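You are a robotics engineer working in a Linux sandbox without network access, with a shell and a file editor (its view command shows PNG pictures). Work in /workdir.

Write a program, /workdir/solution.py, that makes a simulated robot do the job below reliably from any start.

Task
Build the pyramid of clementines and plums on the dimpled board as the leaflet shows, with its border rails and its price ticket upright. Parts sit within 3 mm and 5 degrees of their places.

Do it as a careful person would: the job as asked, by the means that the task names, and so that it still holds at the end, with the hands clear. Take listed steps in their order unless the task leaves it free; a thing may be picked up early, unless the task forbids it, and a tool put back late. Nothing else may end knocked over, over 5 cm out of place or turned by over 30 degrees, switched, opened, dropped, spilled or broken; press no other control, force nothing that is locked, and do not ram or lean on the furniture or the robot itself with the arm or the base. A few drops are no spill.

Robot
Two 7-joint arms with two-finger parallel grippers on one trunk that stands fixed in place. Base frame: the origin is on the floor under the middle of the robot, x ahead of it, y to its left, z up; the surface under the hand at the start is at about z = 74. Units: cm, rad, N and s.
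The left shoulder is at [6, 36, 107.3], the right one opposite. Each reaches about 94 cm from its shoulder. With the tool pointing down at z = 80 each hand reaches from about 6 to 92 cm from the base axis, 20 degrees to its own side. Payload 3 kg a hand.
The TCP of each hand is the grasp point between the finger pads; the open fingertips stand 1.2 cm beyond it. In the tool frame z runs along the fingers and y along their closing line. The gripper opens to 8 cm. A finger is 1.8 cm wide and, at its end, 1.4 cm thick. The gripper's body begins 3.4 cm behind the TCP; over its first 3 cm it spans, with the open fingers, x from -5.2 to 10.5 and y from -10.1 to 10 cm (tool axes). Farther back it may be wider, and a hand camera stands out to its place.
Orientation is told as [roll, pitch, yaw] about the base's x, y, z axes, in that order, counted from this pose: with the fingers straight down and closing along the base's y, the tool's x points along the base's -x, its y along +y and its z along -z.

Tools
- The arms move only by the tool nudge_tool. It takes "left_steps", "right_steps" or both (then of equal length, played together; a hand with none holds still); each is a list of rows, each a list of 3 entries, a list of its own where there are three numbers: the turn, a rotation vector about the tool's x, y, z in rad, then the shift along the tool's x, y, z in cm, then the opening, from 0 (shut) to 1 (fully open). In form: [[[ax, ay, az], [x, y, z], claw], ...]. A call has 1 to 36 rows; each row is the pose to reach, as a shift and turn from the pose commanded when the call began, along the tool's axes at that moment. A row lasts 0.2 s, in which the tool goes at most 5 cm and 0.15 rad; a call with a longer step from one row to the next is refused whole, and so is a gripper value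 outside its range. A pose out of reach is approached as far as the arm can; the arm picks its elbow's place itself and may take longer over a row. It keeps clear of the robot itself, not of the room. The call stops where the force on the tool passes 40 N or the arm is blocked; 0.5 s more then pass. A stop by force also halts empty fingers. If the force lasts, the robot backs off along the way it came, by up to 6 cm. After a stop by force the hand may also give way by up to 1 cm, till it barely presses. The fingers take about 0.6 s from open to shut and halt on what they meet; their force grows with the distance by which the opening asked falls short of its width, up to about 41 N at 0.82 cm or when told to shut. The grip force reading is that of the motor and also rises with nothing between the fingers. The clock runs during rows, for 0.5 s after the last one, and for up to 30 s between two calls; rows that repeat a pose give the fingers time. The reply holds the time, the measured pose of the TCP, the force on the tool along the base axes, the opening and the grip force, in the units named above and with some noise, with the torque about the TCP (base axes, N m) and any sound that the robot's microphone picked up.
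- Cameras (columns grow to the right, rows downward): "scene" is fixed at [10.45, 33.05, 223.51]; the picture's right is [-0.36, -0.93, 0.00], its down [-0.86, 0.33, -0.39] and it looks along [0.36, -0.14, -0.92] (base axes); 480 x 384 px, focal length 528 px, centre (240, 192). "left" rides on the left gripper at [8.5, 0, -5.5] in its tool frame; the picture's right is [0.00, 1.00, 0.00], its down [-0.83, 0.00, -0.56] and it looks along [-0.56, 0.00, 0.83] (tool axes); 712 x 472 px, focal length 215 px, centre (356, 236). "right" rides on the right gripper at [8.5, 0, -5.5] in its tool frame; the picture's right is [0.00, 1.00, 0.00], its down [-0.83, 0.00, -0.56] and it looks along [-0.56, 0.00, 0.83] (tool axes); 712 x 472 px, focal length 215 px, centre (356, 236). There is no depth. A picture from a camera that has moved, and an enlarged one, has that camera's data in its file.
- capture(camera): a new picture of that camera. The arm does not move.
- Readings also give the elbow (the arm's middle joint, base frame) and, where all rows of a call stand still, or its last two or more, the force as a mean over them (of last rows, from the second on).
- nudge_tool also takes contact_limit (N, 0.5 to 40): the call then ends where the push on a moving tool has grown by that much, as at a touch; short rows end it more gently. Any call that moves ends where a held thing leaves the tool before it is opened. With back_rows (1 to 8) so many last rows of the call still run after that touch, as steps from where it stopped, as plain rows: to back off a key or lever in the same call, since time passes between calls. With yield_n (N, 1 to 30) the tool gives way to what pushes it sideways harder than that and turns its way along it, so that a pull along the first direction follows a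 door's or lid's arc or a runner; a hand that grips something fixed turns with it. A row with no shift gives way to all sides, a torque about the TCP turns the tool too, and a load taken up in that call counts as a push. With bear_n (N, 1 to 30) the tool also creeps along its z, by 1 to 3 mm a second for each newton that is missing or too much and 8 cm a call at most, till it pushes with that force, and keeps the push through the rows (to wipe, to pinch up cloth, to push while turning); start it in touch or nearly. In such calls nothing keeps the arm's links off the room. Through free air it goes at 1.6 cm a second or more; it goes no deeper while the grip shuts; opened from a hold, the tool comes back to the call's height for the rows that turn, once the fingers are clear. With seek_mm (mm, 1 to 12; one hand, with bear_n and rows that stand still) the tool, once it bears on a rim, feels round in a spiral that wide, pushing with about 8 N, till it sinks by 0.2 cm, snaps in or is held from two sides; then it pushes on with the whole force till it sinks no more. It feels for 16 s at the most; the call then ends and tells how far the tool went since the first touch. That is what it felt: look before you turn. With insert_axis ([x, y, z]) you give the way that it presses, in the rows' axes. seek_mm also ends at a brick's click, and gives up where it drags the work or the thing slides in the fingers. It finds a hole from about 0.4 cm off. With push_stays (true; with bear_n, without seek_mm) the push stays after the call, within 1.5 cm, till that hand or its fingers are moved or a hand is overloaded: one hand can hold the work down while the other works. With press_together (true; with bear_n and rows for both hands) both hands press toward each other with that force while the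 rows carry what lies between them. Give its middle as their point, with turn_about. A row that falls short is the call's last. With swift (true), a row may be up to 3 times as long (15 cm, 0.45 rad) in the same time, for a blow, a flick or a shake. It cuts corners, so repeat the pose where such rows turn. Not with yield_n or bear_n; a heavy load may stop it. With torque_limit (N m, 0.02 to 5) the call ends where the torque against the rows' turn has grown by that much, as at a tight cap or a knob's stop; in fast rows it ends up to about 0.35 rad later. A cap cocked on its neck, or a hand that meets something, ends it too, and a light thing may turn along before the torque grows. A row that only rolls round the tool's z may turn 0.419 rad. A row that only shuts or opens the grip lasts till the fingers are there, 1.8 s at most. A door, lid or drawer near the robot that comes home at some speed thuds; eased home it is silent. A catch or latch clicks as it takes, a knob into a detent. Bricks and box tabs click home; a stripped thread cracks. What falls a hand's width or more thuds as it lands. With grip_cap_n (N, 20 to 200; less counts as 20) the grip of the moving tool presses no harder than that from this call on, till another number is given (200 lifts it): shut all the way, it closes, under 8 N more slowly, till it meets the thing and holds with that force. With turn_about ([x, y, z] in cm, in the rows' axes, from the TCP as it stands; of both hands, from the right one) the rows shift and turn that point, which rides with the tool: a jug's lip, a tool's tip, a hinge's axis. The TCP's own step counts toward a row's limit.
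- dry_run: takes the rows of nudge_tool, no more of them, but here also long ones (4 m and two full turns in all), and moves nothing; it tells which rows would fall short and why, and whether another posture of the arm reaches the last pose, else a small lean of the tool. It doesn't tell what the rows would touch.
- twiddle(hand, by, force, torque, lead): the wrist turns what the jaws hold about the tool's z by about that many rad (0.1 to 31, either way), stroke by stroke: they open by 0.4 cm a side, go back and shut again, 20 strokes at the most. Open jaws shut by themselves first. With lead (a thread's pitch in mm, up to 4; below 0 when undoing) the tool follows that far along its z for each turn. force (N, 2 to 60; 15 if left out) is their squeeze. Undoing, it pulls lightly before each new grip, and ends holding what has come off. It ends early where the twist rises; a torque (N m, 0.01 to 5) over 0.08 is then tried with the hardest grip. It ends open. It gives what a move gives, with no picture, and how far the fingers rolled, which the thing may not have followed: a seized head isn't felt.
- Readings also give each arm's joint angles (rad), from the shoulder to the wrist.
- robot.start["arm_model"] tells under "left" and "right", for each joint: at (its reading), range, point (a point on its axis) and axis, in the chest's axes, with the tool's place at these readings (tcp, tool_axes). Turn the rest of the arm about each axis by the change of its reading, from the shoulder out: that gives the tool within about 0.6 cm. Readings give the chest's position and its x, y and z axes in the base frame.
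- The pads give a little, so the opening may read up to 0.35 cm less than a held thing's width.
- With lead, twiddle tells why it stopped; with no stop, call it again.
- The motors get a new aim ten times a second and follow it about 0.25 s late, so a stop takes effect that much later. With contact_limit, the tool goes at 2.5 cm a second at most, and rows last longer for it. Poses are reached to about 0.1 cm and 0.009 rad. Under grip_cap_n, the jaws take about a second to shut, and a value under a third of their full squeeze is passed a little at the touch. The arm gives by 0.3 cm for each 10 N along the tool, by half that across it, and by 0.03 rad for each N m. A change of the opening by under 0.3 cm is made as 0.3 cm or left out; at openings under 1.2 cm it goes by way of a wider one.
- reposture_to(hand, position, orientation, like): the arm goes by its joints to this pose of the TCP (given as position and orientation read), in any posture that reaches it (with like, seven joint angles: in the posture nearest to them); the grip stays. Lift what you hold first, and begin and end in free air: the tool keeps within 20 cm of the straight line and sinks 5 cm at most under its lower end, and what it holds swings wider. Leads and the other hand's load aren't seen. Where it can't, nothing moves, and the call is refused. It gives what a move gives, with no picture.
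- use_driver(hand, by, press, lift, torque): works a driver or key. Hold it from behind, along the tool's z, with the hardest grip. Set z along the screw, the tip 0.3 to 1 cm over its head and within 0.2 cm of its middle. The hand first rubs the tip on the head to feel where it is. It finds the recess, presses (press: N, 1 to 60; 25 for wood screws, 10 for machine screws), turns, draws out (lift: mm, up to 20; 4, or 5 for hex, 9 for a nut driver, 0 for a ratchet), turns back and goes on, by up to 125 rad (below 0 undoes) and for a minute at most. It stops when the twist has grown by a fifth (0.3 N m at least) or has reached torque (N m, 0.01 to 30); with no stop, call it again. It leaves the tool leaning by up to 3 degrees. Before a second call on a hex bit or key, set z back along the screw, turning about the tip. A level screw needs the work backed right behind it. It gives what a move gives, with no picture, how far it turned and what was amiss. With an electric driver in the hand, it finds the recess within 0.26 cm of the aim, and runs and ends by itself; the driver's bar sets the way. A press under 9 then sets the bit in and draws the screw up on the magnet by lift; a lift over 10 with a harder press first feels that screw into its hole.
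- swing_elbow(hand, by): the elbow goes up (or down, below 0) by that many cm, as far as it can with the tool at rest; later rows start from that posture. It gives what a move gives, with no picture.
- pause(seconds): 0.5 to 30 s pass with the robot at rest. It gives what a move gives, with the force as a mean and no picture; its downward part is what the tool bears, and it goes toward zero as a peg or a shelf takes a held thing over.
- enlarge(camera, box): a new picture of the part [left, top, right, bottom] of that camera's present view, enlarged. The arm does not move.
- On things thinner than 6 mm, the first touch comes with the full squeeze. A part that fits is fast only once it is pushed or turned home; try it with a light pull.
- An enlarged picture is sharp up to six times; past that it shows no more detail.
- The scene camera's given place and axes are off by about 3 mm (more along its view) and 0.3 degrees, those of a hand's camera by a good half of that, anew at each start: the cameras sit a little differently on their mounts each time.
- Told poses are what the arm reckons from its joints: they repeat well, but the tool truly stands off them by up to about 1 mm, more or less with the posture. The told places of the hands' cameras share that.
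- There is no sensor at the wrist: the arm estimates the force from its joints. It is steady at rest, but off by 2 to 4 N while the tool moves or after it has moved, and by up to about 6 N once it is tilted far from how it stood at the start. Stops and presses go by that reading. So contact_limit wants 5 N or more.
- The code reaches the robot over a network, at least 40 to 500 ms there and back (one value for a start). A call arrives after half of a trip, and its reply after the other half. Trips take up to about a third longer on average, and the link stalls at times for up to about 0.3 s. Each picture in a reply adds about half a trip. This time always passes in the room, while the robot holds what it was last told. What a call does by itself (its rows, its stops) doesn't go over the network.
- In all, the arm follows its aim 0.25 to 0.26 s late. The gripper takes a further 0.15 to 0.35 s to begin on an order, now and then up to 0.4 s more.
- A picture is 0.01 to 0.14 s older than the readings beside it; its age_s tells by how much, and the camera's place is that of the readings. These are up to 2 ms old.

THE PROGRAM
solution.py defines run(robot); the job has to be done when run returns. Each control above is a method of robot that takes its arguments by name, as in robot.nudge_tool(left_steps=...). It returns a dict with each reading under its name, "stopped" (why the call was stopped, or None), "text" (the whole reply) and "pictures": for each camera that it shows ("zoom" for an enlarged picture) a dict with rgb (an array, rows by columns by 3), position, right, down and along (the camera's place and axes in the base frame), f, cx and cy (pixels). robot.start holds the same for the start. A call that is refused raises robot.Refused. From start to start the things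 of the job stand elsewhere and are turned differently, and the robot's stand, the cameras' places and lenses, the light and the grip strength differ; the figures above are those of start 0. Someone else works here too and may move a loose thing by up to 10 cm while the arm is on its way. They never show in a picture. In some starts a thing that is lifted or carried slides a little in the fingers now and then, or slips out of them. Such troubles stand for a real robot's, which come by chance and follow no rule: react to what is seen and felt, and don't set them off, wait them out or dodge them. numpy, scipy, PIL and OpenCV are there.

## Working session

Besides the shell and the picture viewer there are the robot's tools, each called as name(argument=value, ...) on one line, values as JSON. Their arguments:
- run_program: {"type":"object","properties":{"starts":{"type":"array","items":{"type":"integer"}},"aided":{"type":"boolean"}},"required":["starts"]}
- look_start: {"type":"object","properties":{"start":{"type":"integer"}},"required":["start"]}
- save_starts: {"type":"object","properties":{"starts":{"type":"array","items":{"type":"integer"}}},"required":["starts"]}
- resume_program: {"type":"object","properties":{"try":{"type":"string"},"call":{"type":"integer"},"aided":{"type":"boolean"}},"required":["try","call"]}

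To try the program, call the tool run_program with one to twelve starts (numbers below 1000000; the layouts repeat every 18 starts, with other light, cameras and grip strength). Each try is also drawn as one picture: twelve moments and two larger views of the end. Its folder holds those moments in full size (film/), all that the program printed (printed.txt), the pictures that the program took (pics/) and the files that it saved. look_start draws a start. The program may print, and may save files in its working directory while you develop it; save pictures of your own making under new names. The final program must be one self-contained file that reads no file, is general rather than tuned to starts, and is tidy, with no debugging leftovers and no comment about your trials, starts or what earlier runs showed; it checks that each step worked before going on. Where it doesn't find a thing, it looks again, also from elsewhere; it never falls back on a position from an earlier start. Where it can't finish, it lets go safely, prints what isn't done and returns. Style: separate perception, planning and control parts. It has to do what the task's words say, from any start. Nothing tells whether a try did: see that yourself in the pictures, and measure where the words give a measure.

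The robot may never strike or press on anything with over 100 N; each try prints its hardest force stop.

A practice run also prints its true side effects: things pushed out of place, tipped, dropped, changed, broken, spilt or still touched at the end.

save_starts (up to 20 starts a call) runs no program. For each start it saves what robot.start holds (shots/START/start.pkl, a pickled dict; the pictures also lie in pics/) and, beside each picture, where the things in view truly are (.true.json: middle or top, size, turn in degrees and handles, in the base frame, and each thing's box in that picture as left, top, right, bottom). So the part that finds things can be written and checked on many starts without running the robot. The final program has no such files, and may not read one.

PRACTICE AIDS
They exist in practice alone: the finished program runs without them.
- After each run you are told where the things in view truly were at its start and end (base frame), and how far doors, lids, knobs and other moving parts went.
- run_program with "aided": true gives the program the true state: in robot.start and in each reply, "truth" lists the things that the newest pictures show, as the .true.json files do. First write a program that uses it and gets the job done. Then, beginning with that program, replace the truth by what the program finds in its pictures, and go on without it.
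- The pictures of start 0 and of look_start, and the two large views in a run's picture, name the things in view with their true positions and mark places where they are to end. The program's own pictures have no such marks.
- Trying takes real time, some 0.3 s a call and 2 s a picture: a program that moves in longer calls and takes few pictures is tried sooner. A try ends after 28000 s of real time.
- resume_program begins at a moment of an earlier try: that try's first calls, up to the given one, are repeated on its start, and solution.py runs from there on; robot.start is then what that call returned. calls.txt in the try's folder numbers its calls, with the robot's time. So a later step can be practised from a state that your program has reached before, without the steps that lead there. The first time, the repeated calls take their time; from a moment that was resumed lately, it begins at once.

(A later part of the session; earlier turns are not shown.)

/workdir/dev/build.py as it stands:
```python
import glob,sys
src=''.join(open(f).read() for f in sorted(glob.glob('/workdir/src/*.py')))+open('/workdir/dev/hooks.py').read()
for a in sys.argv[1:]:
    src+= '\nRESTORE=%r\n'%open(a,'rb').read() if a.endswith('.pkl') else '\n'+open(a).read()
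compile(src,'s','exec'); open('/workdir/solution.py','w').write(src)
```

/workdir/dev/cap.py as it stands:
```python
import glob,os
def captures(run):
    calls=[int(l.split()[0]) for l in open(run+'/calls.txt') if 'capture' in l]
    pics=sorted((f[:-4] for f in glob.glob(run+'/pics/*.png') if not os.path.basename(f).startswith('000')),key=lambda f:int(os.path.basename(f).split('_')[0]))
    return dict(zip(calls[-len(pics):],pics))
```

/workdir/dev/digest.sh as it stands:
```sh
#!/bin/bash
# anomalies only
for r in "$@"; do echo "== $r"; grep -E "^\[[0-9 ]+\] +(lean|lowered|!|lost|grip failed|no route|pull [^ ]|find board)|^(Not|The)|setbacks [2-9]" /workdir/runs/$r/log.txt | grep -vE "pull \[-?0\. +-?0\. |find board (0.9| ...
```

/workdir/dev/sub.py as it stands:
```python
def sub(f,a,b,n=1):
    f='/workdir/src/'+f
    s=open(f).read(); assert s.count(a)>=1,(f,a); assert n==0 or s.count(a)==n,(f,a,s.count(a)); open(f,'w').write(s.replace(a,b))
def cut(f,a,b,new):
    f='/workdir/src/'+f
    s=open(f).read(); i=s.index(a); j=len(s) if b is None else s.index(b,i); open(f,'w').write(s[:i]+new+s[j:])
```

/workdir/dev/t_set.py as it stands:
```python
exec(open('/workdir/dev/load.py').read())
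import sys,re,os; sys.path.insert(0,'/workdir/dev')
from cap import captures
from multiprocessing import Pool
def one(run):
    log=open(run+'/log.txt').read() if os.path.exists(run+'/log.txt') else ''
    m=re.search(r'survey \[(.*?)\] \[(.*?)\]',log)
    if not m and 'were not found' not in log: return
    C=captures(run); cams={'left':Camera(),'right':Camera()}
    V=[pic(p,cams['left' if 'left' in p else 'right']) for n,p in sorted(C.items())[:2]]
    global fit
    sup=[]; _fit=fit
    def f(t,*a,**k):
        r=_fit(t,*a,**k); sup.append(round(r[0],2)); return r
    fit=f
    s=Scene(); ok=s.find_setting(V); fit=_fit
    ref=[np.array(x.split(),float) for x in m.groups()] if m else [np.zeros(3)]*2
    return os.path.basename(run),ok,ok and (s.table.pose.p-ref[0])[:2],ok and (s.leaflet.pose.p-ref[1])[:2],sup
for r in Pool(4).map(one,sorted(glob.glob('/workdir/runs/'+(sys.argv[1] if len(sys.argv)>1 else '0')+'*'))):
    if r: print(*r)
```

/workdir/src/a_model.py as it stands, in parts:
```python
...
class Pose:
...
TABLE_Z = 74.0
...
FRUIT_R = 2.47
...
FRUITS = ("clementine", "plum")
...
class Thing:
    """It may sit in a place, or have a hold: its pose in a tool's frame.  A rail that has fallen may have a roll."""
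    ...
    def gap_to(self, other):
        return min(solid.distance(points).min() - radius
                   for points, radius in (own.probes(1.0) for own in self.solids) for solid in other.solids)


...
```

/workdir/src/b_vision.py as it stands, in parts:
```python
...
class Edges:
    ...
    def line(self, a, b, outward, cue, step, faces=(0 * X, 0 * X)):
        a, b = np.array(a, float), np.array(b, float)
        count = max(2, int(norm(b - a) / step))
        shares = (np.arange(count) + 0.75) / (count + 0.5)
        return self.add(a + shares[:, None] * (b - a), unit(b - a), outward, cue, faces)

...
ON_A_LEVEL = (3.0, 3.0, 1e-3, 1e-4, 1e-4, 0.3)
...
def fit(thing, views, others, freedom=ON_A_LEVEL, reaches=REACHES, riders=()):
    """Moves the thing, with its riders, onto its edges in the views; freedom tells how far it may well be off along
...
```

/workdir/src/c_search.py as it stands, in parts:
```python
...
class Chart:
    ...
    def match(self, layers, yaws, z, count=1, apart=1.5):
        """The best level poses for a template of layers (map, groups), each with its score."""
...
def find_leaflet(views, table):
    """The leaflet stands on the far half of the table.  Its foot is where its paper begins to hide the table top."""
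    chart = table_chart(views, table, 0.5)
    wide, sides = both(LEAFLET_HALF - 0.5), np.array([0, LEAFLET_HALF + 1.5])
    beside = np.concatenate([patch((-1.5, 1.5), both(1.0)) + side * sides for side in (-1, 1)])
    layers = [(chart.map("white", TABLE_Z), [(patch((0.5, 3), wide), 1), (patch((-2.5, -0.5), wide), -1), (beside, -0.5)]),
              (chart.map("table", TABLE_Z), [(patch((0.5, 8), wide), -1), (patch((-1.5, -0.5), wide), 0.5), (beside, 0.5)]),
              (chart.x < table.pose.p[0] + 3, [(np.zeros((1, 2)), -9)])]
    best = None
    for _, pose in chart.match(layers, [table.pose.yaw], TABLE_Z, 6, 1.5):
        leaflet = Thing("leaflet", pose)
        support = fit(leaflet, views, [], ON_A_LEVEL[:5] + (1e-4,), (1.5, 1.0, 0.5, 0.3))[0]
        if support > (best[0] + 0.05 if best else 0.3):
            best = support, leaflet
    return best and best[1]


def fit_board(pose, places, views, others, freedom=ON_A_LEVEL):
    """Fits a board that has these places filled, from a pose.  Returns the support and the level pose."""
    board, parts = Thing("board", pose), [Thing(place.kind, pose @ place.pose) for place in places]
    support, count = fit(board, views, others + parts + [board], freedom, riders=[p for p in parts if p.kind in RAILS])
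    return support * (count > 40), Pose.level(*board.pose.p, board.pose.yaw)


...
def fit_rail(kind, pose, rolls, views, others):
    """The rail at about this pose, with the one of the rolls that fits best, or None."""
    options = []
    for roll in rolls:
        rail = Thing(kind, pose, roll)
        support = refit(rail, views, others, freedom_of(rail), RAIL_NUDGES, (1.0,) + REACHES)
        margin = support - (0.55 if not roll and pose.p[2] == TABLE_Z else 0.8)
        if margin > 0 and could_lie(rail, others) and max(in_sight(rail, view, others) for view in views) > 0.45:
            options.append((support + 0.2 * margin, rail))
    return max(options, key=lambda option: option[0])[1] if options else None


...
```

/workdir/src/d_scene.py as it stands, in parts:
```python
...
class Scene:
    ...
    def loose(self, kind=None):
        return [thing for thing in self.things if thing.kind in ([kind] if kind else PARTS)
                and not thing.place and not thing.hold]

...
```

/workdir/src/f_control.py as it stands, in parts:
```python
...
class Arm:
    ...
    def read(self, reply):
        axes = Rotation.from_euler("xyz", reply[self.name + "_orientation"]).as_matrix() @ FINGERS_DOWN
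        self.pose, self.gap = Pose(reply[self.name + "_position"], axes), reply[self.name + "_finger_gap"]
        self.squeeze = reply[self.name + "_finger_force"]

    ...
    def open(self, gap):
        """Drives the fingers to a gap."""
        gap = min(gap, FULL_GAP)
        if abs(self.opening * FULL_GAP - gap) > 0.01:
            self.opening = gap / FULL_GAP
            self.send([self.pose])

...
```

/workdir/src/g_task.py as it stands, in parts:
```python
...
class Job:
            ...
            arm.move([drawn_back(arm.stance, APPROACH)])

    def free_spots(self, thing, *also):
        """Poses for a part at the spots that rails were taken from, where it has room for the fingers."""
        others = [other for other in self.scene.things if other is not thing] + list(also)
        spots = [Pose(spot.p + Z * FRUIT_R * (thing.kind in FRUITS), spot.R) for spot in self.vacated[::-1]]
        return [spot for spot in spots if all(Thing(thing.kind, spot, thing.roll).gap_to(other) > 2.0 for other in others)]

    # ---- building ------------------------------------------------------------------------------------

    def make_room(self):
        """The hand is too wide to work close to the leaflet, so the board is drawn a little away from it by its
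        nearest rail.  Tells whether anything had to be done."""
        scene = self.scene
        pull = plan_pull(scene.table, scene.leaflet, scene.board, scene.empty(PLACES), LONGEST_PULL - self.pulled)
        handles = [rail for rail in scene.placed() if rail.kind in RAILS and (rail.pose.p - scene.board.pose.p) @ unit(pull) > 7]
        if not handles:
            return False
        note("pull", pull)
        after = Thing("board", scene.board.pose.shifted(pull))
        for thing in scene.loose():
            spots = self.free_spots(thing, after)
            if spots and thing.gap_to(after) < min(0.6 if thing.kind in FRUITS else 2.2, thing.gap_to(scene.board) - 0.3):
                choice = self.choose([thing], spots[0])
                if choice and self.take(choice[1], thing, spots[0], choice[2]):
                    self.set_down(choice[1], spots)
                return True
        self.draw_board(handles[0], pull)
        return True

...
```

View /tmp/b.png

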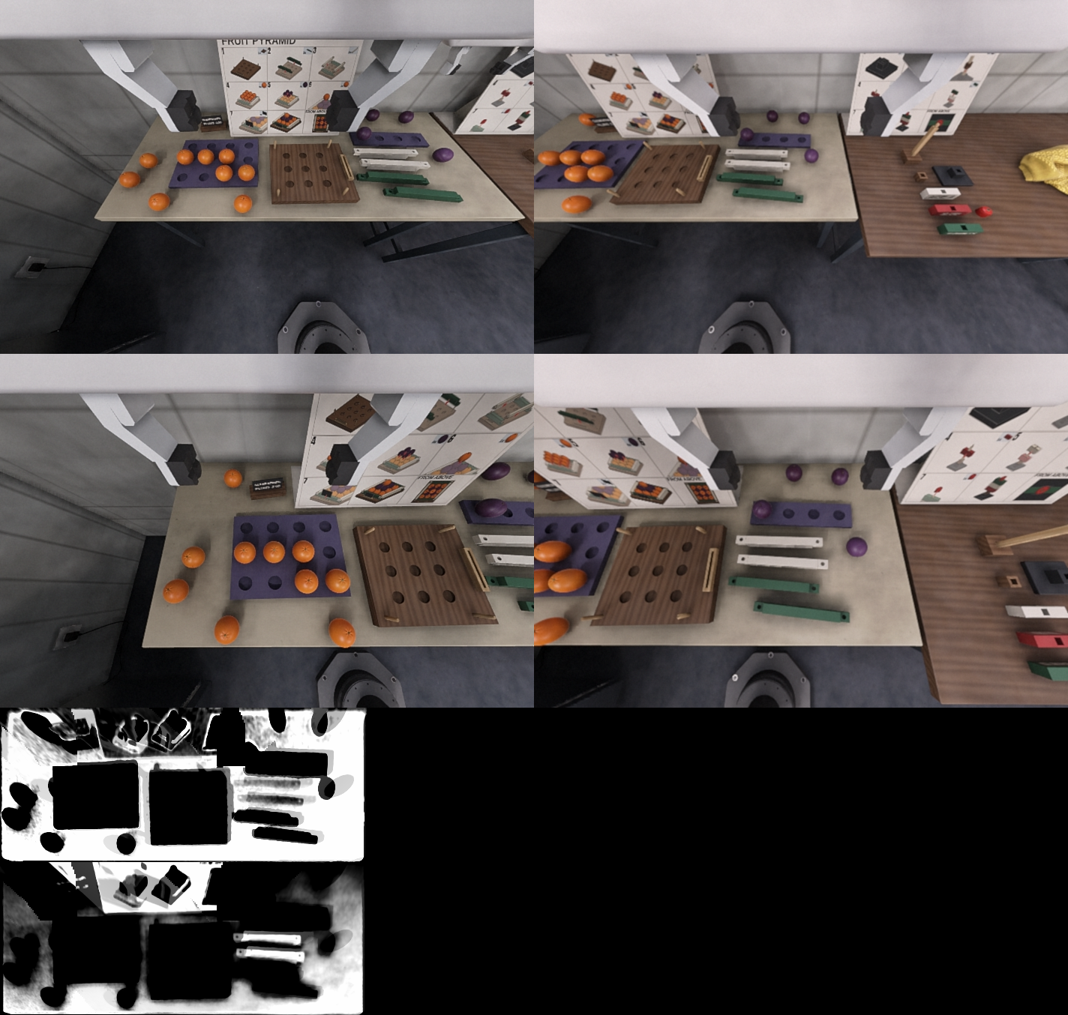

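```bash
cd /workdir && cat > /tmp/e.py <<'E'
exec(open('/workdir/dev/sub.py').read())
cut('c_search.py','''    best = None
    for _, pose in chart.match(layers, [table.pose.yaw]''','''def fit_board''','''    options = []
    for (_, pose), aside in itertools.product(chart.match(layers, [table.pose.yaw], TABLE_Z, 2, 3.0), range(-14, 15, 2)):
        leaflet = Thing("leaflet", pose @ Pose(Y * aside))
        options.append((fit(leaflet, views, [], ON_A_LEVEL[:5] + (1e-4,), (1.5, 1.0, 0.5, 0.3))[0], leaflet))
    support, leaflet = max(options, key=lambda option: option[0])
    return leaflet if support > 0.6 else None


''')
sub('c_search.py','''Its foot is where its paper begins to hide the table top."""''','''Its foot is where its paper begins to hide the table top;
    only its side edges tell where it stands along that line."""''')
E
python3 /tmp/e.py; sed -i 's/(s.leaflet.pose.p-ref\[1\])\[:2\],sup/(s.leaflet.pose.p-ref[1])[:2],sup[0],sorted(set(sup[1:]))[::-1][:5]/' dev/t_set.py; time python3 dev/t_set.py
```

```text
012_start2 True [-0.08 -0.08] [ 0.11 -0.1 ] 0.91 [0.77, 0.74, 0.65, 0.55, 0.53]
015_start0 True [-0.53  0.11] [-0.24 -0.31] 0.59 [0.99, 0.58, 0.57, 0.5, 0.46]
015_start12 True [-0.04  0.11] [-0.08 -0.02] 0.9 [0.98, 0.63, 0.54, 0.53, 0.51]
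015_start17 True [-0.11 -0.01] [-0.11  0.03] 0.92 [0.9, 0.6, 0.55, 0.52, 0.51]
015_start3 True [-0.19  0.25] [ 0.02 -0.06] 0.76 [0.95, 0.57, 0.53, 0.52, 0.51]
015_start5 True [-0.34  0.76] [-0.01  0.04] 0.95 [0.95, 0.53, 0.5, 0.46, 0.44]
015_start9 True [-0.05 -0.14] [-0.1   0.46] 0.89 [0.97, 0.57, 0.56, 0.54, 0.53]
019_start0 True [-0.54 -0.11] [-0.23 -0.28] 0.58 [0.99, 0.59, 0.57, 0.5, 0.46]
019_start3 True [-0.2   0.19] [-0.01 -0.05] 0.76 [0.95, 0.57, 0.53, 0.52, 0.51]
024_start19 True [-0.29  0.04] [-0.15 -7.05] 0.85 [0.8, 0.58, 0.49, 0.48, 0.44]
024_start20 True [-0.17  0.22] [-0.1   0.26] 0.93 [0.78, 0.56, 0.55, 0.53, 0.52]
024_start22 True [-0.27  0.16] [-0.01  0.26] 0.96 [0.73, 0.69, 0.62, 0.56, 0.45]
024_start24 True [-0.11  0.07] [-0.12  0.09] 0.99 [0.92, 0.89, 0.54, 0.48, 0.47]
024_start25 True [-0.01  0.07] [-0.31  0.03] 0.96 [0.81, 0.57, 0.52, 0.48, 0.46]
024_start26 True [-0.11  0.3 ] [0.03 0.08] 0.98 [0.89, 0.59, 0.55, 0.52, 0.51]
024_start28 True [-0.16 -0.45] [-0.06  0.11] 0.92 [0.8, 0.56, 0.53, 0.52, 0.5]
024_start29 True [0.06 0.07] [ 0.1  -0.17] 0.99 [0.99, 0.6, 0.58, 0.49, 0.44]
026_start23 True [74.34 -3.81] [83.78 -3.99] 0.96 [0.96, 0.58, 0.48, 0.46, 0.43]
026_start27 True [-0.17  0.08] [0.15 0.17] 0.71 [0.73, 0.67, 0.53, 0.51, 0.5]
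026_start31 True [-0.24  0.39] [-0.39  0.05] 0.9 [0.86, 0.58, 0.57, 0.53, 0.49]
026_start32 True [0.07 0.19] [0.08 0.36] 0.99 [0.99, 0.63, 0.57, 0.55, 0.54]
026_start33 True [-0.12 -0.05] [-0.47  0.  ] 0.94 [0.97, 0.68, 0.67, 0.59, 0.57]
026_start34 True [-0.28  0.4 ] [-0.53  0.31] 0.97 [0.89, 0.56, 0.55, 0.51, 0.5]
026_start37 True [-0.21  0.02] [-0.14  0.28] 0.96 [0.9, 0.74, 0.73, 0.72, 0.65]
026_start38 True [-0.27 -0.13] [-0.47  0.11] 0.6 [0.81, 0.8, 0.58, 0.47, 0.43]
real	0m12.795s
user	0m23.208s
sys	0m0.212s
```

```bash
cd /workdir && cat > /tmp/e.py <<'E'
exec(open('/workdir/dev/sub.py').read())
sub('c_search.py','return leaflet if support > 0.6 else None','return leaflet if support > 0.75 - 0.04 * len(views) else None')
cut('g_task.py','    def free_spots(','    # ---- building','''    def free_spots(self, thing):
        """Poses for a part at the spots that rails were taken from and that are still free, the roomiest first."""
        def room(spot):
            return min(Thing(thing.kind, spot, thing.roll).gap_to(other) for other in self.scene.things if other is not thing)

        spots = [Pose(spot.p + Z * FRUIT_R * (thing.kind in FRUITS), spot.R) for spot in self.vacated]
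        return sorted((spot for spot in spots if room(spot) > 0.7), key=room, reverse=True)

''')
sub('g_task.py','''        for thing in scene.loose():
            spots = self.free_spots(thing, after)
            if spots and thing.gap_to(after) < min(0.6 if thing.kind in FRUITS else 2.2, thing.gap_to(scene.board) - 0.3):
''','''
        def hemmed_in(thing):
            return thing.gap_to(after) < min(0.6 if thing.kind in FRUITS else 2.2, thing.gap_to(scene.board) - 0.3)

        for thing in filter(hemmed_in, scene.loose()):
            spots = [spot for spot in self.free_spots(thing) if not hemmed_in(Thing(thing.kind, spot, thing.roll))]
            if spots:
''')
sub('g_task.py','''nearest rail.  Tells whether anything had to be done."""''','''nearest rail.  A part that it would hem in is moved first.  Tells whether anything had to be done."""''')
E
python3 /tmp/e.py; python3 dev/build.py runs/026_start34/state_042.pkl dev/stop4.py; cat dev/stop4.py
```

```text
_cp = checkpoint
def checkpoint(job):
    _cp(job)
    if len(job.scene.placed()) >= 4: raise Unable("test over")
```

resume_program(try="026_start34", call=42)

```text
start 34: the program ran to its end; ended at 274 s after 82 calls; force stops 0; side effects: none; picture: runs/027_start34/film.png
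truly, at the start (base frame, cm): dimpled display board middle [59.5, 1.0, 76.7], turned -90.0 degrees; green border rail middle [57.2, -28.9, 75.4], turned -98.0 degrees; green border rail middle [51.9, -32.6, 75.4], turned -89.0 degrees; white border rail middle [43.5, -3.0, 75.4], turned -92.0 degrees; white border rail middle [62.6, -28.6, 75.4], turned -91.0 degrees; clementine middle [56.4, 52.4, 76.4], turned 8.0 degrees; clementine middle [46.3, 35.3, 76.4], turned 24.0 degrees; clementine middle [52.0, 27.6, 77.1], turned 95.0 degrees; clementine middle [52.0, 20.8, 77.1], turned 13.0 degrees; clementine middle [58.7, 41.2, 77.1], turned -71.0 degrees; clementine middle [42.6, 17.8, 76.4], turned -40.0 degrees; clementine middle [82.3, 37.9, 76.4], turned -8.0 degrees; clementine middle [82.5, 30.8, 76.4], turned -94.0 degrees; clementine middle [46.6, 50.2, 76.4], turned -21.0 degrees; clementine middle [70.3, 53.3, 76.4], turned 0.0 degrees; plum middle [74.9, -47.6, 76.4], turned 87.0 degrees
truly, at the end (base frame, cm): dimpled display board middle [55.5, 1.1, 76.7], turned -90.0 degrees; green border rail middle [47.3, 1.1, 77.6], turned -90.0 degrees; green border rail middle [66.1, 1.1, 77.6], turned 90.0 degrees; white border rail middle [56.7, -8.3, 77.6], turned -180.0 degrees; white border rail middle [56.8, 10.5, 77.6], turned 180.0 degrees; clementine middle [56.4, 52.4, 76.4], turned 8.0 degrees; clementine middle [46.3, 35.3, 76.4], turned 24.0 degrees; clementine middle [52.0, 27.6, 77.1], turned 95.0 degrees; clementine middle [52.0, 20.8, 77.1], turned 13.0 degrees; clementine middle [58.7, 41.2, 77.1], turned -71.0 degrees; clementine middle [42.6, 17.8, 76.4], turned -40.0 degrees; clementine middle [82.3, 37.9, 76.4], turned -8.0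 degrees; clementine middle [82.5, 30.8, 76.4], turned -94.0 degrees; clementine middle [70.3, 53.3, 76.4], turned 0.0 degrees; plum middle [74.9, -47.6, 76.4], turned 87.0 degrees; plum middle [70.3, -26.5, 77.1], turned -5.0 degrees
Not finished: test over.  Still to be placed: clementine, clementine, clementine, clementine, clemen
SUMMARY 124 calls 274 s
```

```bash
cd /workdir && python3 dev/build.py
```

```text
(no output)
```

run_program(starts=[30,35,36,39,41,52,40,42,43,44])

```text
start 30: the program ran to its end; ended at 879 s after 379 calls; force stops 0; side effects: none; picture: runs/028_start30/film.png
truly, at the start (base frame, cm): dimpled display board middle [51.6, 10.5, 76.7], turned -92.0 degrees; green border rail middle [39.0, -14.9, 75.4], turned -100.0 degrees; green border rail middle [47.0, -16.2, 75.4], turned -91.0 degrees; white border rail middle [52.0, -17.0, 75.4], turned -86.0 degrees; white border rail middle [57.8, -38.0, 75.4], turned -96.0 degrees; clementine middle [62.1, 63.2, 76.4], turned -109.0 degrees; clementine middle [43.1, 57.1, 76.4], turned -80.0 degrees; clementine middle [77.2, 46.8, 76.4], turned -151.0 degrees; clementine middle [40.7, 32.6, 76.4], turned -83.0 degrees; clementine middle [51.7, 61.7, 76.4], turned -68.0 degrees; clementine middle [39.4, 42.2, 76.4], turned 101.0 degrees; clementine middle [54.3, 36.9, 77.1], turned 56.0 degrees; clementine middle [54.3, 30.1, 77.1], turned -74.0 degrees; clementine middle [77.5, 57.1, 76.4], turned -159.0 degrees; clementine middle [61.2, 43.7, 77.1], turned -90.0 degrees; plum middle [58.7, -12.3, 76.4], turned 11.0 degrees
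truly, at the end (base frame, cm): dimpled display board middle [50.1, 10.5, 76.7], turned -92.0 degrees; green border rail middle [41.9, 10.9, 77.6], turned -92.0 degrees; green border rail middle [60.7, 10.2, 77.6], turned -92.0 degrees; white border rail middle [51.0, 1.1, 77.6], turned -2.0 degrees; white border rail middle [51.7, 19.9, 77.6], turned 178.0 degrees; clementine middle [51.3, 10.6, 84.2], turned -170.0 degrees; clementine middle [45.9, 16.4, 78.3], turned -78.0 degrees; clementine middle [51.4, 10.5, 78.3], turned 176.0 degrees; clementine middle [51.1, 4.9, 78.3], turned -144.0 degrees; clementine middle [57.2, 15.9, 78.3], turned -67.0 degrees; clementine middle [45.6, 5.1, 78.3], turned 72.0 degrees; clementine middle [51.6, 16.2, 78.3], turned 52.0 degrees; clementine middle [45.8, 10.7, 78.3], turned -46.0 degrees; clementine middle [56.8, 4.7, 78.4], turned -112.0 degrees; clementine middle [57.0, 10.2, 78.3], turned -34.0 degrees; plum middle [48.5, 7.8, 81.4], turned 10.0 degrees
[28 82] lost green rail [ 38.98 -14.93  74.  ]
[31 89] lost green rail [ 42.85 -18.75  74.  ]
The pyramid is built.
SUMMARY 379 calls 879 s

start 35: the program ran to its end; ended at 865 s after 383 calls; force stops 0; side effects: none; picture: runs/028_start35/film.png
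truly, at the start (base frame, cm): dimpled display board middle [39.1, 0.8, 76.7], turned -178.0 degrees; green border rail middle [29.5, -30.9, 75.4], turned -88.0 degrees; green border rail middle [36.5, -28.5, 75.4], turned -88.0 degrees; white border rail middle [41.8, -34.6, 75.4], turned 94.0 degrees; white border rail middle [47.9, -32.4, 75.4], turned -91.0 degrees; clementine middle [38.0, 39.7, 77.1], turned -159.0 degrees; clementine middle [38.3, 32.9, 77.1], turned -158.0 degrees; clementine middle [44.8, 39.9, 77.1], turned -69.0 degrees; clementine middle [47.8, 47.5, 76.4], turned 0.0 degrees; clementine middle [66.5, 28.7, 76.4], turned 92.0 degrees; clementine middle [66.3, 44.2, 76.4], turned -115.0 degrees; clementine middle [51.9, 33.4, 77.1], turned -88.0 degrees; plum middle [55.1, -20.9, 77.1], turned 143.0 degrees; plum middle [68.3, -30.7, 76.4], turned -29.0 degrees; plum middle [66.0, -43.3, 76.4], turned -33.0 degrees; plum middle [54.7, -34.5, 77.1], turned 173.0 degrees
truly, at the end (base frame, cm): dimpled display board middle [39.1, 0.8, 76.7], turned -178.0 degrees; green border rail middle [39.5, -9.9, 77.6], turned -178.0 degrees; green border rail middle [38.9, 8.8, 77.6], turned 2.0 degrees; white border rail middle [29.8, -0.9, 77.6], turned 92.0 degrees; white border rail middle [48.6, -0.3, 77.6], turned -88.0 degrees; clementine middle [33.8, -6.4, 78.3], turned 116.0 degrees; clementine middle [38.9, 5.0, 78.3], turned 172.0 degrees; clementine middle [44.9, -6.0, 78.3], turned 18.0 degrees; clementine middle [33.5, -0.8, 78.3], turned 85.0 degrees; clementine middle [44.8, -0.3, 78.3], turned -39.0 degrees; clementine middle [39.1, -0.6, 78.3], turned 16.0 degrees; clementine middle [33.3, 4.8, 78.3], turned 123.0 degrees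; clementine middle [39.2, -0.5, 84.2], turned 67.0 degrees; clementine middle [44.6, 5.3, 78.3], turned -146.0 degrees; clementine middle [39.4, -6.1, 78.3], turned -85.0 degrees; plum middle [36.2, 2.1, 81.2], turned 147.0 degrees
[39 108] lost green rail [ 30.63 -25.51  79.24]
[83 209] lost white rail [ 41.41 -33.75  74.  ]
The pyramid is built.
SUMMARY 383 calls 865 s

start 36: the program ran to its end; ended at 788 s after 368 calls; force stops 0; side effects: none; picture: runs/028_start36/film.png
truly, at the start (base frame, cm): dimpled display board middle [62.3, 8.2, 76.7], turned -93.0 degrees; green border rail middle [51.6, -25.6, 75.4], turned -84.0 degrees; green border rail middle [57.9, -22.1, 75.4], turned -88.0 degrees; white border rail middle [62.3, -21.3, 75.4], turned -89.0 degrees; white border rail middle [66.4, -21.7, 75.4], turned -90.0 degrees; clementine middle [57.0, 46.3, 77.1], turned -161.0 degrees; clementine middle [57.0, 39.5, 77.1], turned -160.0 degrees; clementine middle [48.3, 40.0, 76.4], turned 46.0 degrees; clementine middle [48.5, 27.6, 76.4], turned -134.0 degrees; clementine middle [63.7, 46.2, 77.1], turned -71.0 degrees; clementine middle [48.9, 48.1, 76.4], turned 1.0 degrees; clementine middle [63.7, 32.6, 77.1], turned 57.0 degrees; clementine middle [63.8, 25.8, 77.1], turned -74.0 degrees; clementine middle [71.9, 56.8, 76.4], turned -7.0 degrees; clementine middle [89.5, 33.2, 76.4], turned 53.0 degrees; plum middle [85.9, -21.3, 76.4], turned -134.0 degrees
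truly, at the end (base frame, cm): dimpled display board middle [59.9, 8.2, 76.7], turned -92.0 degrees; green border rail middle [51.8, 8.5, 77.6], turned -92.0 degrees; green border rail middle [70.6, 7.8, 77.6], turned -92.0 degrees; white border rail middle [60.8, -1.2, 77.6], turned -3.0 degrees; white border rail middle [61.6, 17.6, 77.6], turned 177.0 degrees; clementine middle [55.8, 14.1, 78.4], turned -73.0 degrees; clementine middle [66.9, 8.0, 78.3], turned -102.0 degrees; clementine middle [55.4, 2.9, 78.3], turned -40.0 degrees; clementine middle [61.0, 2.6, 78.3], turned 134.0 degrees; clementine middle [61.2, 8.3, 78.3], turned -73.0 degrees; clementine middle [66.7, 2.4, 78.3], turned -1.0 degrees; clementine middle [61.5, 13.9, 78.3], turned 52.0 degrees; clementine middle [55.6, 8.4, 78.3], turned -107.0 degrees; clementine middle [67.2, 13.6, 78.3], turned -6.0 degrees; clementine middle [61.2, 8.3, 84.2], turned 26.0 degrees; plum middle [64.2, 11.0, 81.3], turned -142.0 degrees
The pyramid is built.
SUMMARY 368 calls 788 s

start 39: the program ran to its end; ended at 827 s after 367 calls; force stops 0; side effects: none; picture: runs/028_start39/film.png
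truly, at the start (base frame, cm): dimpled display board middle [62.0, 5.3, 76.7], turned 87.0 degrees; green border rail middle [52.1, -20.8, 75.4], turned -96.0 degrees; green border rail middle [57.6, -20.6, 75.4], turned -91.0 degrees; white border rail middle [61.7, -22.4, 75.4], turned -90.0 degrees; white border rail middle [67.0, -21.1, 75.4], turned -92.0 degrees; clementine middle [57.0, 46.2, 77.1], turned -161.0 degrees; clementine middle [47.9, 27.7, 76.4], turned -81.0 degrees; clementine middle [57.0, 32.6, 77.1], turned 95.0 degrees; clementine middle [57.0, 25.8, 77.1], turned 13.0 degrees; clementine middle [61.6, 57.1, 76.4], turned 157.0 degrees; clementine middle [51.0, 56.2, 76.4], turned 89.0 degrees; clementine middle [63.7, 32.6, 77.1], turned 57.0 degrees; clementine middle [86.9, 41.2, 76.4], turned 160.0 degrees; clementine middle [48.7, 45.8, 76.4], turned 0.0 degrees; clementine middle [70.6, 39.4, 77.1], turned -90.0 degrees; plum middle [85.3, -38.0, 76.4], turned -163.0 degrees
truly, at the end (base frame, cm): dimpled display board middle [59.9, 5.4, 76.7], turned 87.0 degrees; green border rail middle [49.2, 5.9, 77.6], turned -93.0 degrees; green border rail middle [67.9, 5.0, 77.6], turned -93.0 degrees; white border rail middle [58.1, -4.0, 77.6], turned -3.0 degrees; white border rail middle [59.0, 14.8, 77.6], turned -3.0 degrees; clementine middle [58.7, 5.4, 78.3], turned -165.0 degrees; clementine middle [58.3, -0.2, 78.3], turned -143.0 degrees; clementine middle [58.9, 11.1, 78.3], turned 63.0 degrees; clementine middle [53.0, 5.7, 78.3], turned 40.0 degrees; clementine middle [64.5, 10.7, 78.3], turned 152.0 degrees; clementine middle [58.6, 5.4, 84.3], turned 83.0 degrees; clementine middle [64.2, 5.1, 78.3], turned 113.0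 degrees; clementine middle [63.9, -0.5, 78.3], turned -156.0 degrees; clementine middle [53.3, 11.3, 78.3], turned 85.0 degrees; clementine middle [52.8, 0.1, 78.3], turned -119.0 degrees; plum middle [61.3, 2.4, 81.3], turned 178.0 degrees
The pyramid is built.
SUMMARY 367 calls 827 s

start 41: the program ran to its end; ended at 866 s after 424 calls; force stops 0; side effects: none; picture: runs/028_start41/film.png
truly, at the start (base frame, cm): dimpled display board middle [69.5, -8.2, 76.7], turned -91.0 degrees; green border rail middle [54.5, -33.6, 75.4], turned -86.0 degrees; green border rail middle [67.7, -32.9, 75.4], turned 96.0 degrees; white border rail middle [53.3, -10.1, 75.4], turned -92.0 degrees; white border rail middle [72.4, -33.0, 75.4], turned -90.0 degrees; clementine middle [60.4, 48.7, 76.4], turned -157.0 degrees; clementine middle [83.6, 43.9, 76.4], turned -67.0 degrees; clementine middle [62.6, 21.3, 77.1], turned 92.0 degrees; clementine middle [54.3, 33.6, 76.4], turned 7.0 degrees; clementine middle [70.6, 45.5, 76.4], turned 172.0 degrees; clementine middle [69.6, 27.8, 77.1], turned 46.0 degrees; clementine middle [69.2, 21.0, 77.1], turned 54.0 degrees; clementine middle [54.0, 16.9, 76.4], turned 121.0 degrees; clementine middle [76.7, 34.3, 77.1], turned -75.0 degrees; clementine middle [92.8, 32.9, 76.4], turned 143.0 degrees; plum middle [79.1, -25.5, 77.1], turned 146.0 degrees
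truly, at the end (base frame, cm): dimpled display board middle [65.3, -8.1, 76.7], turned -91.0 degrees; green border rail middle [57.1, -8.0, 77.6], turned -91.0 degrees; green border rail middle [75.9, -8.3, 77.6], turned -91.0 degrees; white border rail middle [66.8, 1.3, 77.6], turned -1.0 degrees; white border rail middle [66.3, -17.5, 77.6], turned -1.0 degrees; clementine middle [72.3, -2.7, 78.3], turned -171.0 degrees; clementine middle [72.0, -13.9, 78.3], turned 26.0 degrees; clementine middle [66.7, -2.6, 78.3], turned 92.0 degrees; clementine middle [60.8, -13.7, 78.3], turned -26.0 degrees; clementine middle [66.6, -8.2, 78.3], turned 169.0 degrees; clementine middle [72.2, -8.2, 78.3], turned 104.0 degrees; clementine middle [66.4, -13.7, 78.3], turned 25.0 degrees; clementine middle [60.9, -8.0, 78.3], turned 120.0 degrees; clementine middle [61.1, -2.3, 78.3], turned -75.0 degrees; clementine middle [66.5, -8.1, 84.3], turned 157.0 degrees; plum middle [63.6, -10.9, 81.3], turned 144.0 degrees
[35 95] lost green rail [ 54.42 -33.49  78.49]
[85 190] lost green rail [ 67.66 -32.82  82.04]
[97 215] lost green rail [ 67.58 -33.07  82.02]
The pyramid is built.
SUMMARY 424 calls 866 s

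start 52: the program ran to its end; ended at 790 s after 380 calls; force stops 0; side effects: none; picture: runs/028_start52/film.png
truly, at the start (base frame, cm): dimpled display board middle [59.5, 1.0, 76.7], turned -90.0 degrees; green border rail middle [57.2, -28.9, 75.4], turned -98.0 degrees; green border rail middle [51.9, -32.6, 75.4], turned -89.0 degrees; white border rail middle [43.5, -3.0, 75.4], turned -92.0 degrees; white border rail middle [62.6, -28.6, 75.4], turned -91.0 degrees; clementine middle [56.4, 52.4, 76.4], turned 8.0 degrees; clementine middle [46.3, 35.3, 76.4], turned 24.0 degrees; clementine middle [52.0, 27.6, 77.1], turned 95.0 degrees; clementine middle [52.0, 20.8, 77.1], turned 13.0 degrees; clementine middle [58.7, 41.2, 77.1], turned -71.0 degrees; clementine middle [42.6, 17.8, 76.4], turned -40.0 degrees; clementine middle [82.3, 37.9, 76.4], turned -8.0 degrees; clementine middle [82.5, 30.8, 76.4], turned -94.0 degrees; clementine middle [46.6, 50.2, 76.4], turned -21.0 degrees; clementine middle [70.3, 53.3, 76.4], turned 0.0 degrees; plum middle [74.9, -47.6, 76.4], turned 87.0 degrees
truly, at the end (base frame, cm): dimpled display board middle [55.4, 1.0, 76.7], turned -90.0 degrees; green border rail middle [47.2, 1.0, 77.6], turned -90.0 degrees; green border rail middle [66.0, 1.1, 77.6], turned 90.0 degrees; white border rail middle [56.6, 10.4, 77.6], turned -180.0 degrees; white border rail middle [56.7, -8.4, 77.6], turned -180.0 degrees; clementine middle [56.7, 1.0, 78.3], turned 9.0 degrees; clementine middle [56.7, -4.7, 78.3], turned 97.0 degrees; clementine middle [56.6, 6.6, 78.3], turned -108.0 degrees; clementine middle [51.0, 6.6, 78.3], turned -8.0 degrees; clementine middle [51.0, 1.0,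 78.3], turned -40.0 degrees; clementine middle [56.6, 1.0, 84.2], turned -7.0 degrees; clementine middle [62.4, -4.6, 78.4], turned -81.0 degrees; clementine middle [51.0, -4.7, 78.3], turned -20.0 degrees; clementine middle [62.3, 6.6, 78.3], turned -14.0 degrees; plum middle [59.5, 3.8, 81.4], turned 146.0 degrees; plum middle [53.8, 3.8, 81.3], turned -4.0 degrees
The pyramid is built.
SUMMARY 380 calls 790 s

start 40: the program ran to its end; ended at 840 s after 386 calls; force stops 0; side effects: none; picture: runs/028_start40/film.png
truly, at the start (base frame, cm): dimpled display board middle [61.7, 8.2, 76.7], turned -97.0 degrees; green border rail middle [49.4, -23.6, 75.4], turned -91.0 degrees; green border rail middle [53.8, -26.9, 75.4], turned -89.0 degrees; white border rail middle [59.2, -24.0, 75.4], turned -91.0 degrees; white border rail middle [59.0, -8.8, 75.4], turned -171.0 degrees; clementine middle [82.0, 56.7, 76.4], turned 168.0 degrees; clementine middle [52.5, 56.9, 76.4], turned -110.0 degrees; clementine middle [57.0, 32.6, 77.1], turned 95.0 degrees; clementine middle [57.0, 25.8, 77.1], turned 13.0 degrees; clementine middle [46.8, 44.3, 76.4], turned -150.0 degrees; clementine middle [88.6, 37.2, 76.4], turned 96.0 degrees; clementine middle [47.1, 36.0, 76.4], turned 138.0 degrees; clementine middle [63.8, 25.8, 77.1], turned -74.0 degrees; clementine middle [66.1, 57.8, 76.4], turned 163.0 degrees; clementine middle [49.7, 27.0, 76.4], turned 55.0 degrees; plum middle [87.5, -21.3, 76.4], turned 80.0 degrees
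truly, at the end (base frame, cm): dimpled display board middle [60.1, 8.2, 76.7], turned -97.0 degrees; green border rail middle [70.6, 6.9, 77.6], turned -97.0 degrees; green border rail middle [52.1, 9.2, 77.6], turned -97.0 degrees; white border rail middle [62.5, 17.3, 77.6], turned 173.0 degrees; white border rail middle [60.2, -1.2, 77.6], turned 173.0 degrees; clementine middle [67.7, 12.9, 78.3], turned 157.0 degrees; clementine middle [61.5, 8.1, 78.3], turned -119.0 degrees; clementine middle [66.9, 7.4, 78.3], turned 148.0 degrees; clementine middle [55.9, 8.8, 78.3], turned 43.0 degrees; clementine middle [56.5, 14.3, 78.3], turned -71.0 degrees; clementine middle [61.4, 8.0, 84.3], turned 101.0 degrees; clementine middle [55.2, 3.2, 78.3], turned 119.0 degrees; clementine middle [60.7, 2.5, 78.3], turned -143.0 degrees; clementine middle [66.3, 1.8, 78.3], turned 144.0 degrees; clementine middle [62.0, 13.6, 78.3], turned 47.0 degrees; plum middle [64.5, 10.6, 81.3], turned 77.0 degrees
The pyramid is built.
SUMMARY 386 calls 840 s

start 42: the program ran to its end; ended at 833 s after 367 calls; force stops 0; side effects: none; picture: runs/028_start42/film.png
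truly, at the start (base frame, cm): dimpled display board middle [52.1, 9.5, 76.7], turned -75.0 degrees; green border rail middle [42.9, -20.6, 75.4], turned -87.0 degrees; green border rail middle [47.0, -18.0, 75.4], turned -90.0 degrees; white border rail middle [51.8, -19.8, 75.4], turned -91.0 degrees; white border rail middle [56.4, -21.8, 75.4], turned -86.0 degrees; clementine middle [55.9, 62.1, 76.4], turned 50.0 degrees; clementine middle [38.9, 36.5, 76.4], turned 111.0 degrees; clementine middle [47.0, 37.6, 77.1], turned 95.0 degrees; clementine middle [47.0, 30.8, 77.1], turned 13.0 degrees; clementine middle [53.7, 51.2, 77.1], turned -71.0 degrees; clementine middle [38.7, 44.6, 76.4], turned 39.0 degrees; clementine middle [53.7, 37.6, 77.1], turned 57.0 degrees; clementine middle [53.8, 30.8, 77.1], turned -74.0 degrees; clementine middle [76.1, 49.8, 76.4], turned -172.0 degrees; clementine middle [76.2, 38.6, 76.4], turned -165.0 degrees; plum middle [65.3, -9.8, 77.1], turned 145.0 degrees
truly, at the end (base frame, cm): dimpled display board middle [51.0, 9.5, 76.7], turned -75.0 degrees; green border rail middle [61.3, 12.2, 77.6], turned -75.0 degrees; green border rail middle [43.1, 7.4, 77.6], turned -75.0 degrees; white border rail middle [54.7, 0.8, 77.6], turned -165.0 degrees; white border rail middle [49.8, 18.9, 77.6], turned -165.0 degrees; clementine middle [52.2, 9.9, 84.3], turned 17.0 degrees; clementine middle [45.5, 13.8, 78.3], turned -165.0 degrees; clementine middle [57.7, 11.2, 78.4], turned 154.0 degrees; clementine middle [46.9, 8.4, 78.3], turned 57.0 degrees; clementine middle [56.2, 16.8, 78.3], turned -71.0 degrees; clementine middle [48.3, 2.9, 78.4], turned -50.0 degrees; clementine middle [53.7, 4.3, 78.3], turned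 43.0 degrees; clementine middle [50.8, 15.2, 78.3], turned -179.0 degrees; clementine middle [59.1, 5.9, 78.3], turned -137.0 degrees; clementine middle [52.3, 9.7, 78.3], turned -137.0 degrees; plum middle [48.8, 11.8, 81.4], turned 160.0 degrees
[58 147] lost green rail [ 40.12 -19.96  74.  ]
The pyramid is built.
SUMMARY 367 calls 833 s

start 43: the program ran to its end; ended at 853 s after 394 calls; force stops 0; side effects: none; picture: runs/028_start43/film.png
truly, at the start (base frame, cm): dimpled display board middle [47.0, -2.5, 76.7], turned -95.0 degrees; green border rail middle [36.5, -30.3, 75.4], turned -91.0 degrees; green border rail middle [41.9, -28.9, 75.4], turned -82.0 degrees; white border rail middle [47.7, -31.0, 75.4], turned -86.0 degrees; white border rail middle [53.1, -29.2, 75.4], turned -84.0 degrees; clementine middle [34.1, 19.1, 76.4], turned 123.0 degrees; clementine middle [42.0, 34.5, 77.1], turned -160.0 degrees; clementine middle [32.3, 36.7, 76.4], turned 117.0 degrees; clementine middle [42.0, 20.8, 77.1], turned 13.0 degrees; clementine middle [74.0, 30.8, 76.4], turned -20.0 degrees; clementine middle [53.6, 51.0, 76.4], turned -107.0 degrees; clementine middle [34.4, 44.7, 76.4], turned 48.0 degrees; clementine middle [48.8, 20.8, 77.1], turned -74.0 degrees; clementine middle [41.8, 50.2, 76.4], turned -157.0 degrees; clementine middle [73.0, 43.7, 76.4], turned 46.0 degrees; plum middle [60.3, -19.8, 77.1], turned 145.0 degrees
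truly, at the end (base frame, cm): dimpled display board middle [45.0, -2.5, 76.7], turned -95.0 degrees; green border rail middle [55.7, -3.4, 77.6], turned 86.0 degrees; green border rail middle [36.9, -2.0, 77.6], turned -95.0 degrees; white border rail middle [45.6, -12.0, 77.6], turned -5.0 degrees; white border rail middle [47.1, 6.7, 77.6], turned -4.0 degrees; clementine middle [40.7, -2.2, 78.3], turned 121.0 degrees; clementine middle [51.9, -3.1, 78.3], turned -104.0 degrees; clementine middle [40.3, -7.8, 78.3], turned 24.0 degrees; clementine middle [46.7, 3.0, 78.3], turned 8.0 degrees; clementine middle [46.3, -2.5, 84.3], turned -49.0 degrees; clementine middle [52.4, 2.5, 78.3], turned -118.0 degrees; clementine middle [41.2, 3.4, 78.3], turned 84.0 degrees; clementine middle [45.9, -8.2, 78.3], turned -154.0 degrees; clementine middle [46.4, -2.6, 78.3], turned -164.0 degrees; clementine middle [51.6, -8.7, 78.4], turned 90.0 degrees; plum middle [43.3, -5.2, 81.3], turned 140.0 degrees
[76 172] lost white rail [ 52.05 -26.69  78.89]
The pyramid is built.
SUMMARY 394 calls 853 s

start 44: the program ran to its end; ended at 869 s after 426 calls; force stops 0; side effects: none; picture: runs/028_start44/film.png
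truly, at the start (base frame, cm): dimpled display board middle [56.6, -5.1, 76.7], turned 93.0 degrees; green border rail middle [46.0, -42.9, 75.4], turned -77.0 degrees; green border rail middle [52.6, -33.8, 75.4], turned -87.0 degrees; white border rail middle [57.5, -32.0, 75.4], turned -89.0 degrees; white border rail middle [62.4, -33.0, 75.4], turned -90.0 degrees; clementine middle [43.9, 37.8, 76.4], turned -180.0 degrees; clementine middle [52.3, 29.0, 77.1], turned -159.0 degrees; clementine middle [52.6, 22.2, 77.1], turned 96.0 degrees; clementine middle [41.8, 10.6, 76.4], turned 2.0 degrees; clementine middle [51.9, 46.7, 76.4], turned 58.0 degrees; clementine middle [65.7, 47.4, 76.4], turned 99.0 degrees; clementine middle [42.9, 20.7, 76.4], turned 141.0 degrees; clementine middle [59.4, 15.6, 77.1], turned -73.0 degrees; clementine middle [82.9, 32.4, 76.4], turned 6.0 degrees; clementine middle [65.9, 29.3, 77.1], turned -89.0 degrees; plum middle [68.5, -23.8, 77.1], turned 146.0 degrees
truly, at the end (base frame, cm): dimpled display board middle [55.5, -5.2, 76.7], turned 93.0 degrees; green border rail middle [63.6, -4.8, 77.6], turned -87.0 degrees; green border rail middle [44.8, -5.6, 77.6], turned -87.0 degrees; white border rail middle [53.7, 4.1, 77.6], turned -177.0 degrees; white border rail middle [54.6, -14.6, 77.6], turned -177.0 degrees; clementine middle [54.2, -5.3, 78.3], turned -177.0 degrees; clementine middle [48.4, 0.2, 78.3], turned -90.0 degrees; clementine middle [54.4, -10.9, 78.3], turned 98.0 degrees; clementine middle [48.6, -5.5, 78.3], turned 5.0 degrees; clementine middle [60.1, -10.6, 78.3], turned 61.0 degrees; clementine middle [54.1, -5.3, 84.3], turned 56.0 degrees; clementine middle [59.9, -5.0, 78.3], turned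 -158.0 degrees; clementine middle [54.0, 0.4, 78.3], turned -130.0 degrees; clementine middle [59.6, 0.6, 78.3], turned -39.0 degrees; clementine middle [48.9, -11.2, 78.3], turned -168.0 degrees; plum middle [51.3, -2.5, 81.3], turned 147.0 degrees
[367 741] lost ticket [63.71 32.3  84.88]
Not finished: the ticket could not be put in its place.  Still to be placed: ticket.
SUMMARY 426 calls 869 s
```

```bash
cd /workdir && awk -F'[][ ]' '$2>=355' runs/028_start44/log.txt | cut -c1-150 | head -60; N=9 dev/digest.sh 028_start30 028_start35 028_start41 028_start42 028_start43 028_start36 028_start39 028_start40 028_start52
```

```text
[358 718]   sits clementine 0.95 0.93 0.47 0.0
[358 718]   sits clementine 1.0 0.88 0.32 0.0
[358 718]   sits clementine 0.95 0.87 0.42 0.0
[358 718]   sits clementine 0.9 0.93 0.44 0.0
[358 718]   sits plum 0.97 0.85 0.41 0.0
[358 718]   sits plum 0.99 0.88 0.48 0.0
[358 718]   sits white rail 0.91 0.91 0.61 0.33
[358 718] == placed 18 setbacks 1 missing 0
[358 718]  seize ticket [74.32 32.25 79.54] yaw 93 lean [ 0. -0.] gap 2.3 hold [0.  0.  4.7] cost 1.28
[362 731]   loose ticket 0.82 True [ 0.01  0.04 -0.  ]
[364 736]   gripped 0.3 40.0 [ 0.01 -0.07  0.08]
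[365 738]  put [  0.  -12.8   2.4] [67.05 -4.58 81.08] yaw -87 lean [0. 0.] gap 2.2 hold [0.  0.  4.7] cost 0.66
[366 741]    ! left the held thing left the tool; the commanded pose is now the  [] off [ 2.74 -0.02 -1.45] F [-0.5, -0.6, -0.6] gap 0.0
[367 741] lost ticket [63.71 32.3  84.88]
[368 741] == placed 18 setbacks 2 missing 1
[370 750] found []
[370 750]   sits ticket 0.24 0.0 0.02 6.6
[372 754] found []
[372 754]  seize ticket [74.44 32.22 79.3 ] yaw 94 lean [-0.  0.] gap 2.3 hold [0.  0.  4.7] cost 1.31
[375 761]   loose ticket 0.69 True [-0.1  0.1  0. ]
[378 766]   grip failed 0.0 [ 0.   -0.07 -0.07]
[380 771] == placed 18 setbacks 3 missing 0
[380 771]  seize ticket [74.34 32.32 79.3 ] yaw 94 lean [-0.  0.] gap 2.3 hold [0.  0.  4.7] cost 2.61
[381 771]   loose ticket 0.79 True [-0.   -0.01  0.  ]
[384 776]   grip failed 0.0 [-0.03 -0.   -0.04]
[386 781] == placed 18 setbacks 4 missing 0
[386 781]  seize ticket [74.34 32.31 79.3 ] yaw -85 lean [-0.  0.] gap 2.3 hold [0.  0.  4.7] cost 2.73
[389 790]   loose ticket 0.76 True [-0.03 -0.09  0.  ]
[392 795]   grip failed 0.0 [ 0.01 -0.   -0.03]
[394 800] == placed 18 setbacks 5 missing 0
[394 800]  seize ticket [74.31 32.22 79.3 ] yaw -85 lean [-0.  0.] gap 2.3 hold [0.  0.  4.7] cost 3.08
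[395 800]   loose ticket 0.72 True [-0.01  0.03  0.  ]
[398 805]   grip failed 0.0 [-0.06  0.02 -0.  ]
[400 810] == placed 18 setbacks 6 missing 0
[400 810]  seize ticket [74.3  32.25 79.3 ] yaw 94 lean [0. 0.] gap 2.3 hold [0.  0.  4.7] cost 4.14
[403 819]   loose ticket 0.79 True [0.04 0.03 0.  ]
[406 824]   grip failed 0.0 [-0.03  0.03  0.09]
[408 829] == placed 18 setbacks 7 missing 0
[408 829]  seize ticket [74.25 33.48 79.3 ] yaw -85 lean [  2. -20.] gap 2.3 hold [0.48 0.   4.83] cost 5.29
[411 838]   loose ticket 0.69 True [ 0.   -0.05  0.  ]
[414 844]   grip failed 0.0 [0.01 0.03 0.03]
[416 848] == placed 18 setbacks 8 missing 0
[416 848]  seize ticket [74.45 31.04 79.3 ] yaw -85 lean [-1. 10.] gap 2.3 hold [0.37 0.   4.84] cost 4.89
[418 850]   loose ticket 0.79 True [-0.06 -0.03 -0.  ]
[421 856]   grip failed 0.0 [-0.08  0.04 -0.05]
Not finished: the ticket could not be put in its place.  Still to be placed: ticket.
== 028_start30
[28 82] lost green rail [ 38.98 -14.93  74.  ]
[31 89] lost green rail [ 42.85 -18.75  74.  ]
[31 89] == placed 0 setbacks 2 missing 0
[47 122] pull [-1.7 -0.  -0. ]
[88 220]   lowered [-0.03 -0.12  0.09]
[372 860]   lean 1.17
The pyramid is built.
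== 028_start35
[11 22]   find board 0.63 [39.02 -0.94 74.  ] -177.57
[38 108]    ! left the held thing left the tool; the commanded pose is now the  [] off [ -9.24 -32.97  -4.93] F [-0.4, -
[39 108] lost green rail [ 30.63 -25.51  79.24]
[83 209] lost white rail [ 41.41 -33.75  74.  ]
[374 834]   lean 0.28
The pyramid is built.
== 028_start41
[34 95]    ! right the held thing left the tool; the commanded pose is now the  [] off [-0.07  0.02  0.02] F [0.7, 0.0, 
[35 95] lost green rail [ 54.42 -33.49  78.49]
[53 133] pull [-4.2 -0.  -0. ]
[65 154] pull [-4.2 -0.  -0. ]
[75 171] == placed 1 setbacks 2 missing 0
[84 190]    ! right the held thing left the tool; the commanded pose is now the  [] off [ 0.01 -0.02  0.01] F [1.1, -0.1
[85 190] lost green rail [ 67.66 -32.82  82.04]
[86 190] == placed 1 setbacks 3 missing 1
[96 215]    ! right the held thing left the tool; the commanded pose is now the  [] off [0.06 0.02 0.09] F [0.8, -0.3, 1
== 028_start42
[11 28]   find board 0.79 [53.64  9.9  74.  ] -75.03
[42 106] pull [-1.2 -0.  -0. ]
[58 147] lost green rail [ 40.12 -19.96  74.  ]
[58 147] == placed 1 setbacks 2 missing 1
[360 815]   lean 0.02
The pyramid is built.
== 028_start43
[41 104] pull [-2.1 -0.  -0. ]
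[75 172]    ! right the held thing left the tool; the commanded pose is now the  [] off [  5.41 -16.05  -2.96] F [-0.1, 
[76 172] lost white rail [ 52.05 -26.69  78.89]
[83 195]    ! right changed by as much as was asked; the commanded pose now lies [] off [0.07 0.01 0.35] F [0.0, -0.1, -
[84 195]   grip failed 4.75 [0.07 0.01 0.35]
[85 199] == placed 2 setbacks 2 missing 0
[106 238]    ! right changed by as much as was asked; the commanded pose now lies [] off [0.01 0.   0.34] F [-0.1, -0.7,
[386 828]   lean 2.68
The pyramid is built.
== 028_start36
[42 105] pull [-2.4  0.  -0. ]
[263 554]   lowered [ 0.04 -0.06  0.14]
[361 769]   lean 0.88
The pyramid is built.
== 028_start39
[11 32]   find board 0.53 [60.45  4.9  74.  ] 86.73
[13 36]   find board 0.48 [60.68  5.26 74.  ] 176.66
[47 132] pull [-2.1  0.  -0. ]
[233 529]   lowered [ 0.06 -0.05  0.14]
[359 800]   lean 0.52
The pyramid is built.
== 028_start40
[42 107] pull [-1.8  0.  -0. ]
[70 170]    ! right changed by as much as was asked; the commanded pose now lies [] off [0.02 0.08 2.93] F [-1.2, -0.4, 
[71 170]   lowered [0.02 0.03 2.93]
[378 812]   lean 0.21
The pyramid is built.
== 028_start52
[40 96] pull [-4.2  0.  -0. ]
[50 116] pull [-4.2  0.  -0. ]
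[60 139] == placed 1 setbacks 2 missing 0
[372 766]   lean 0.34
The pyramid is built.
```

```bash
cd /workdir && python3 -c "
import sys; sys.path.insert(0,'dev')
from cap import captures
print([k for k in captures('runs/028_start44') if k>355])"
```

```text
[358, 362, 370, 372, 375, 381, 389, 395, 403, 411, 418]
```

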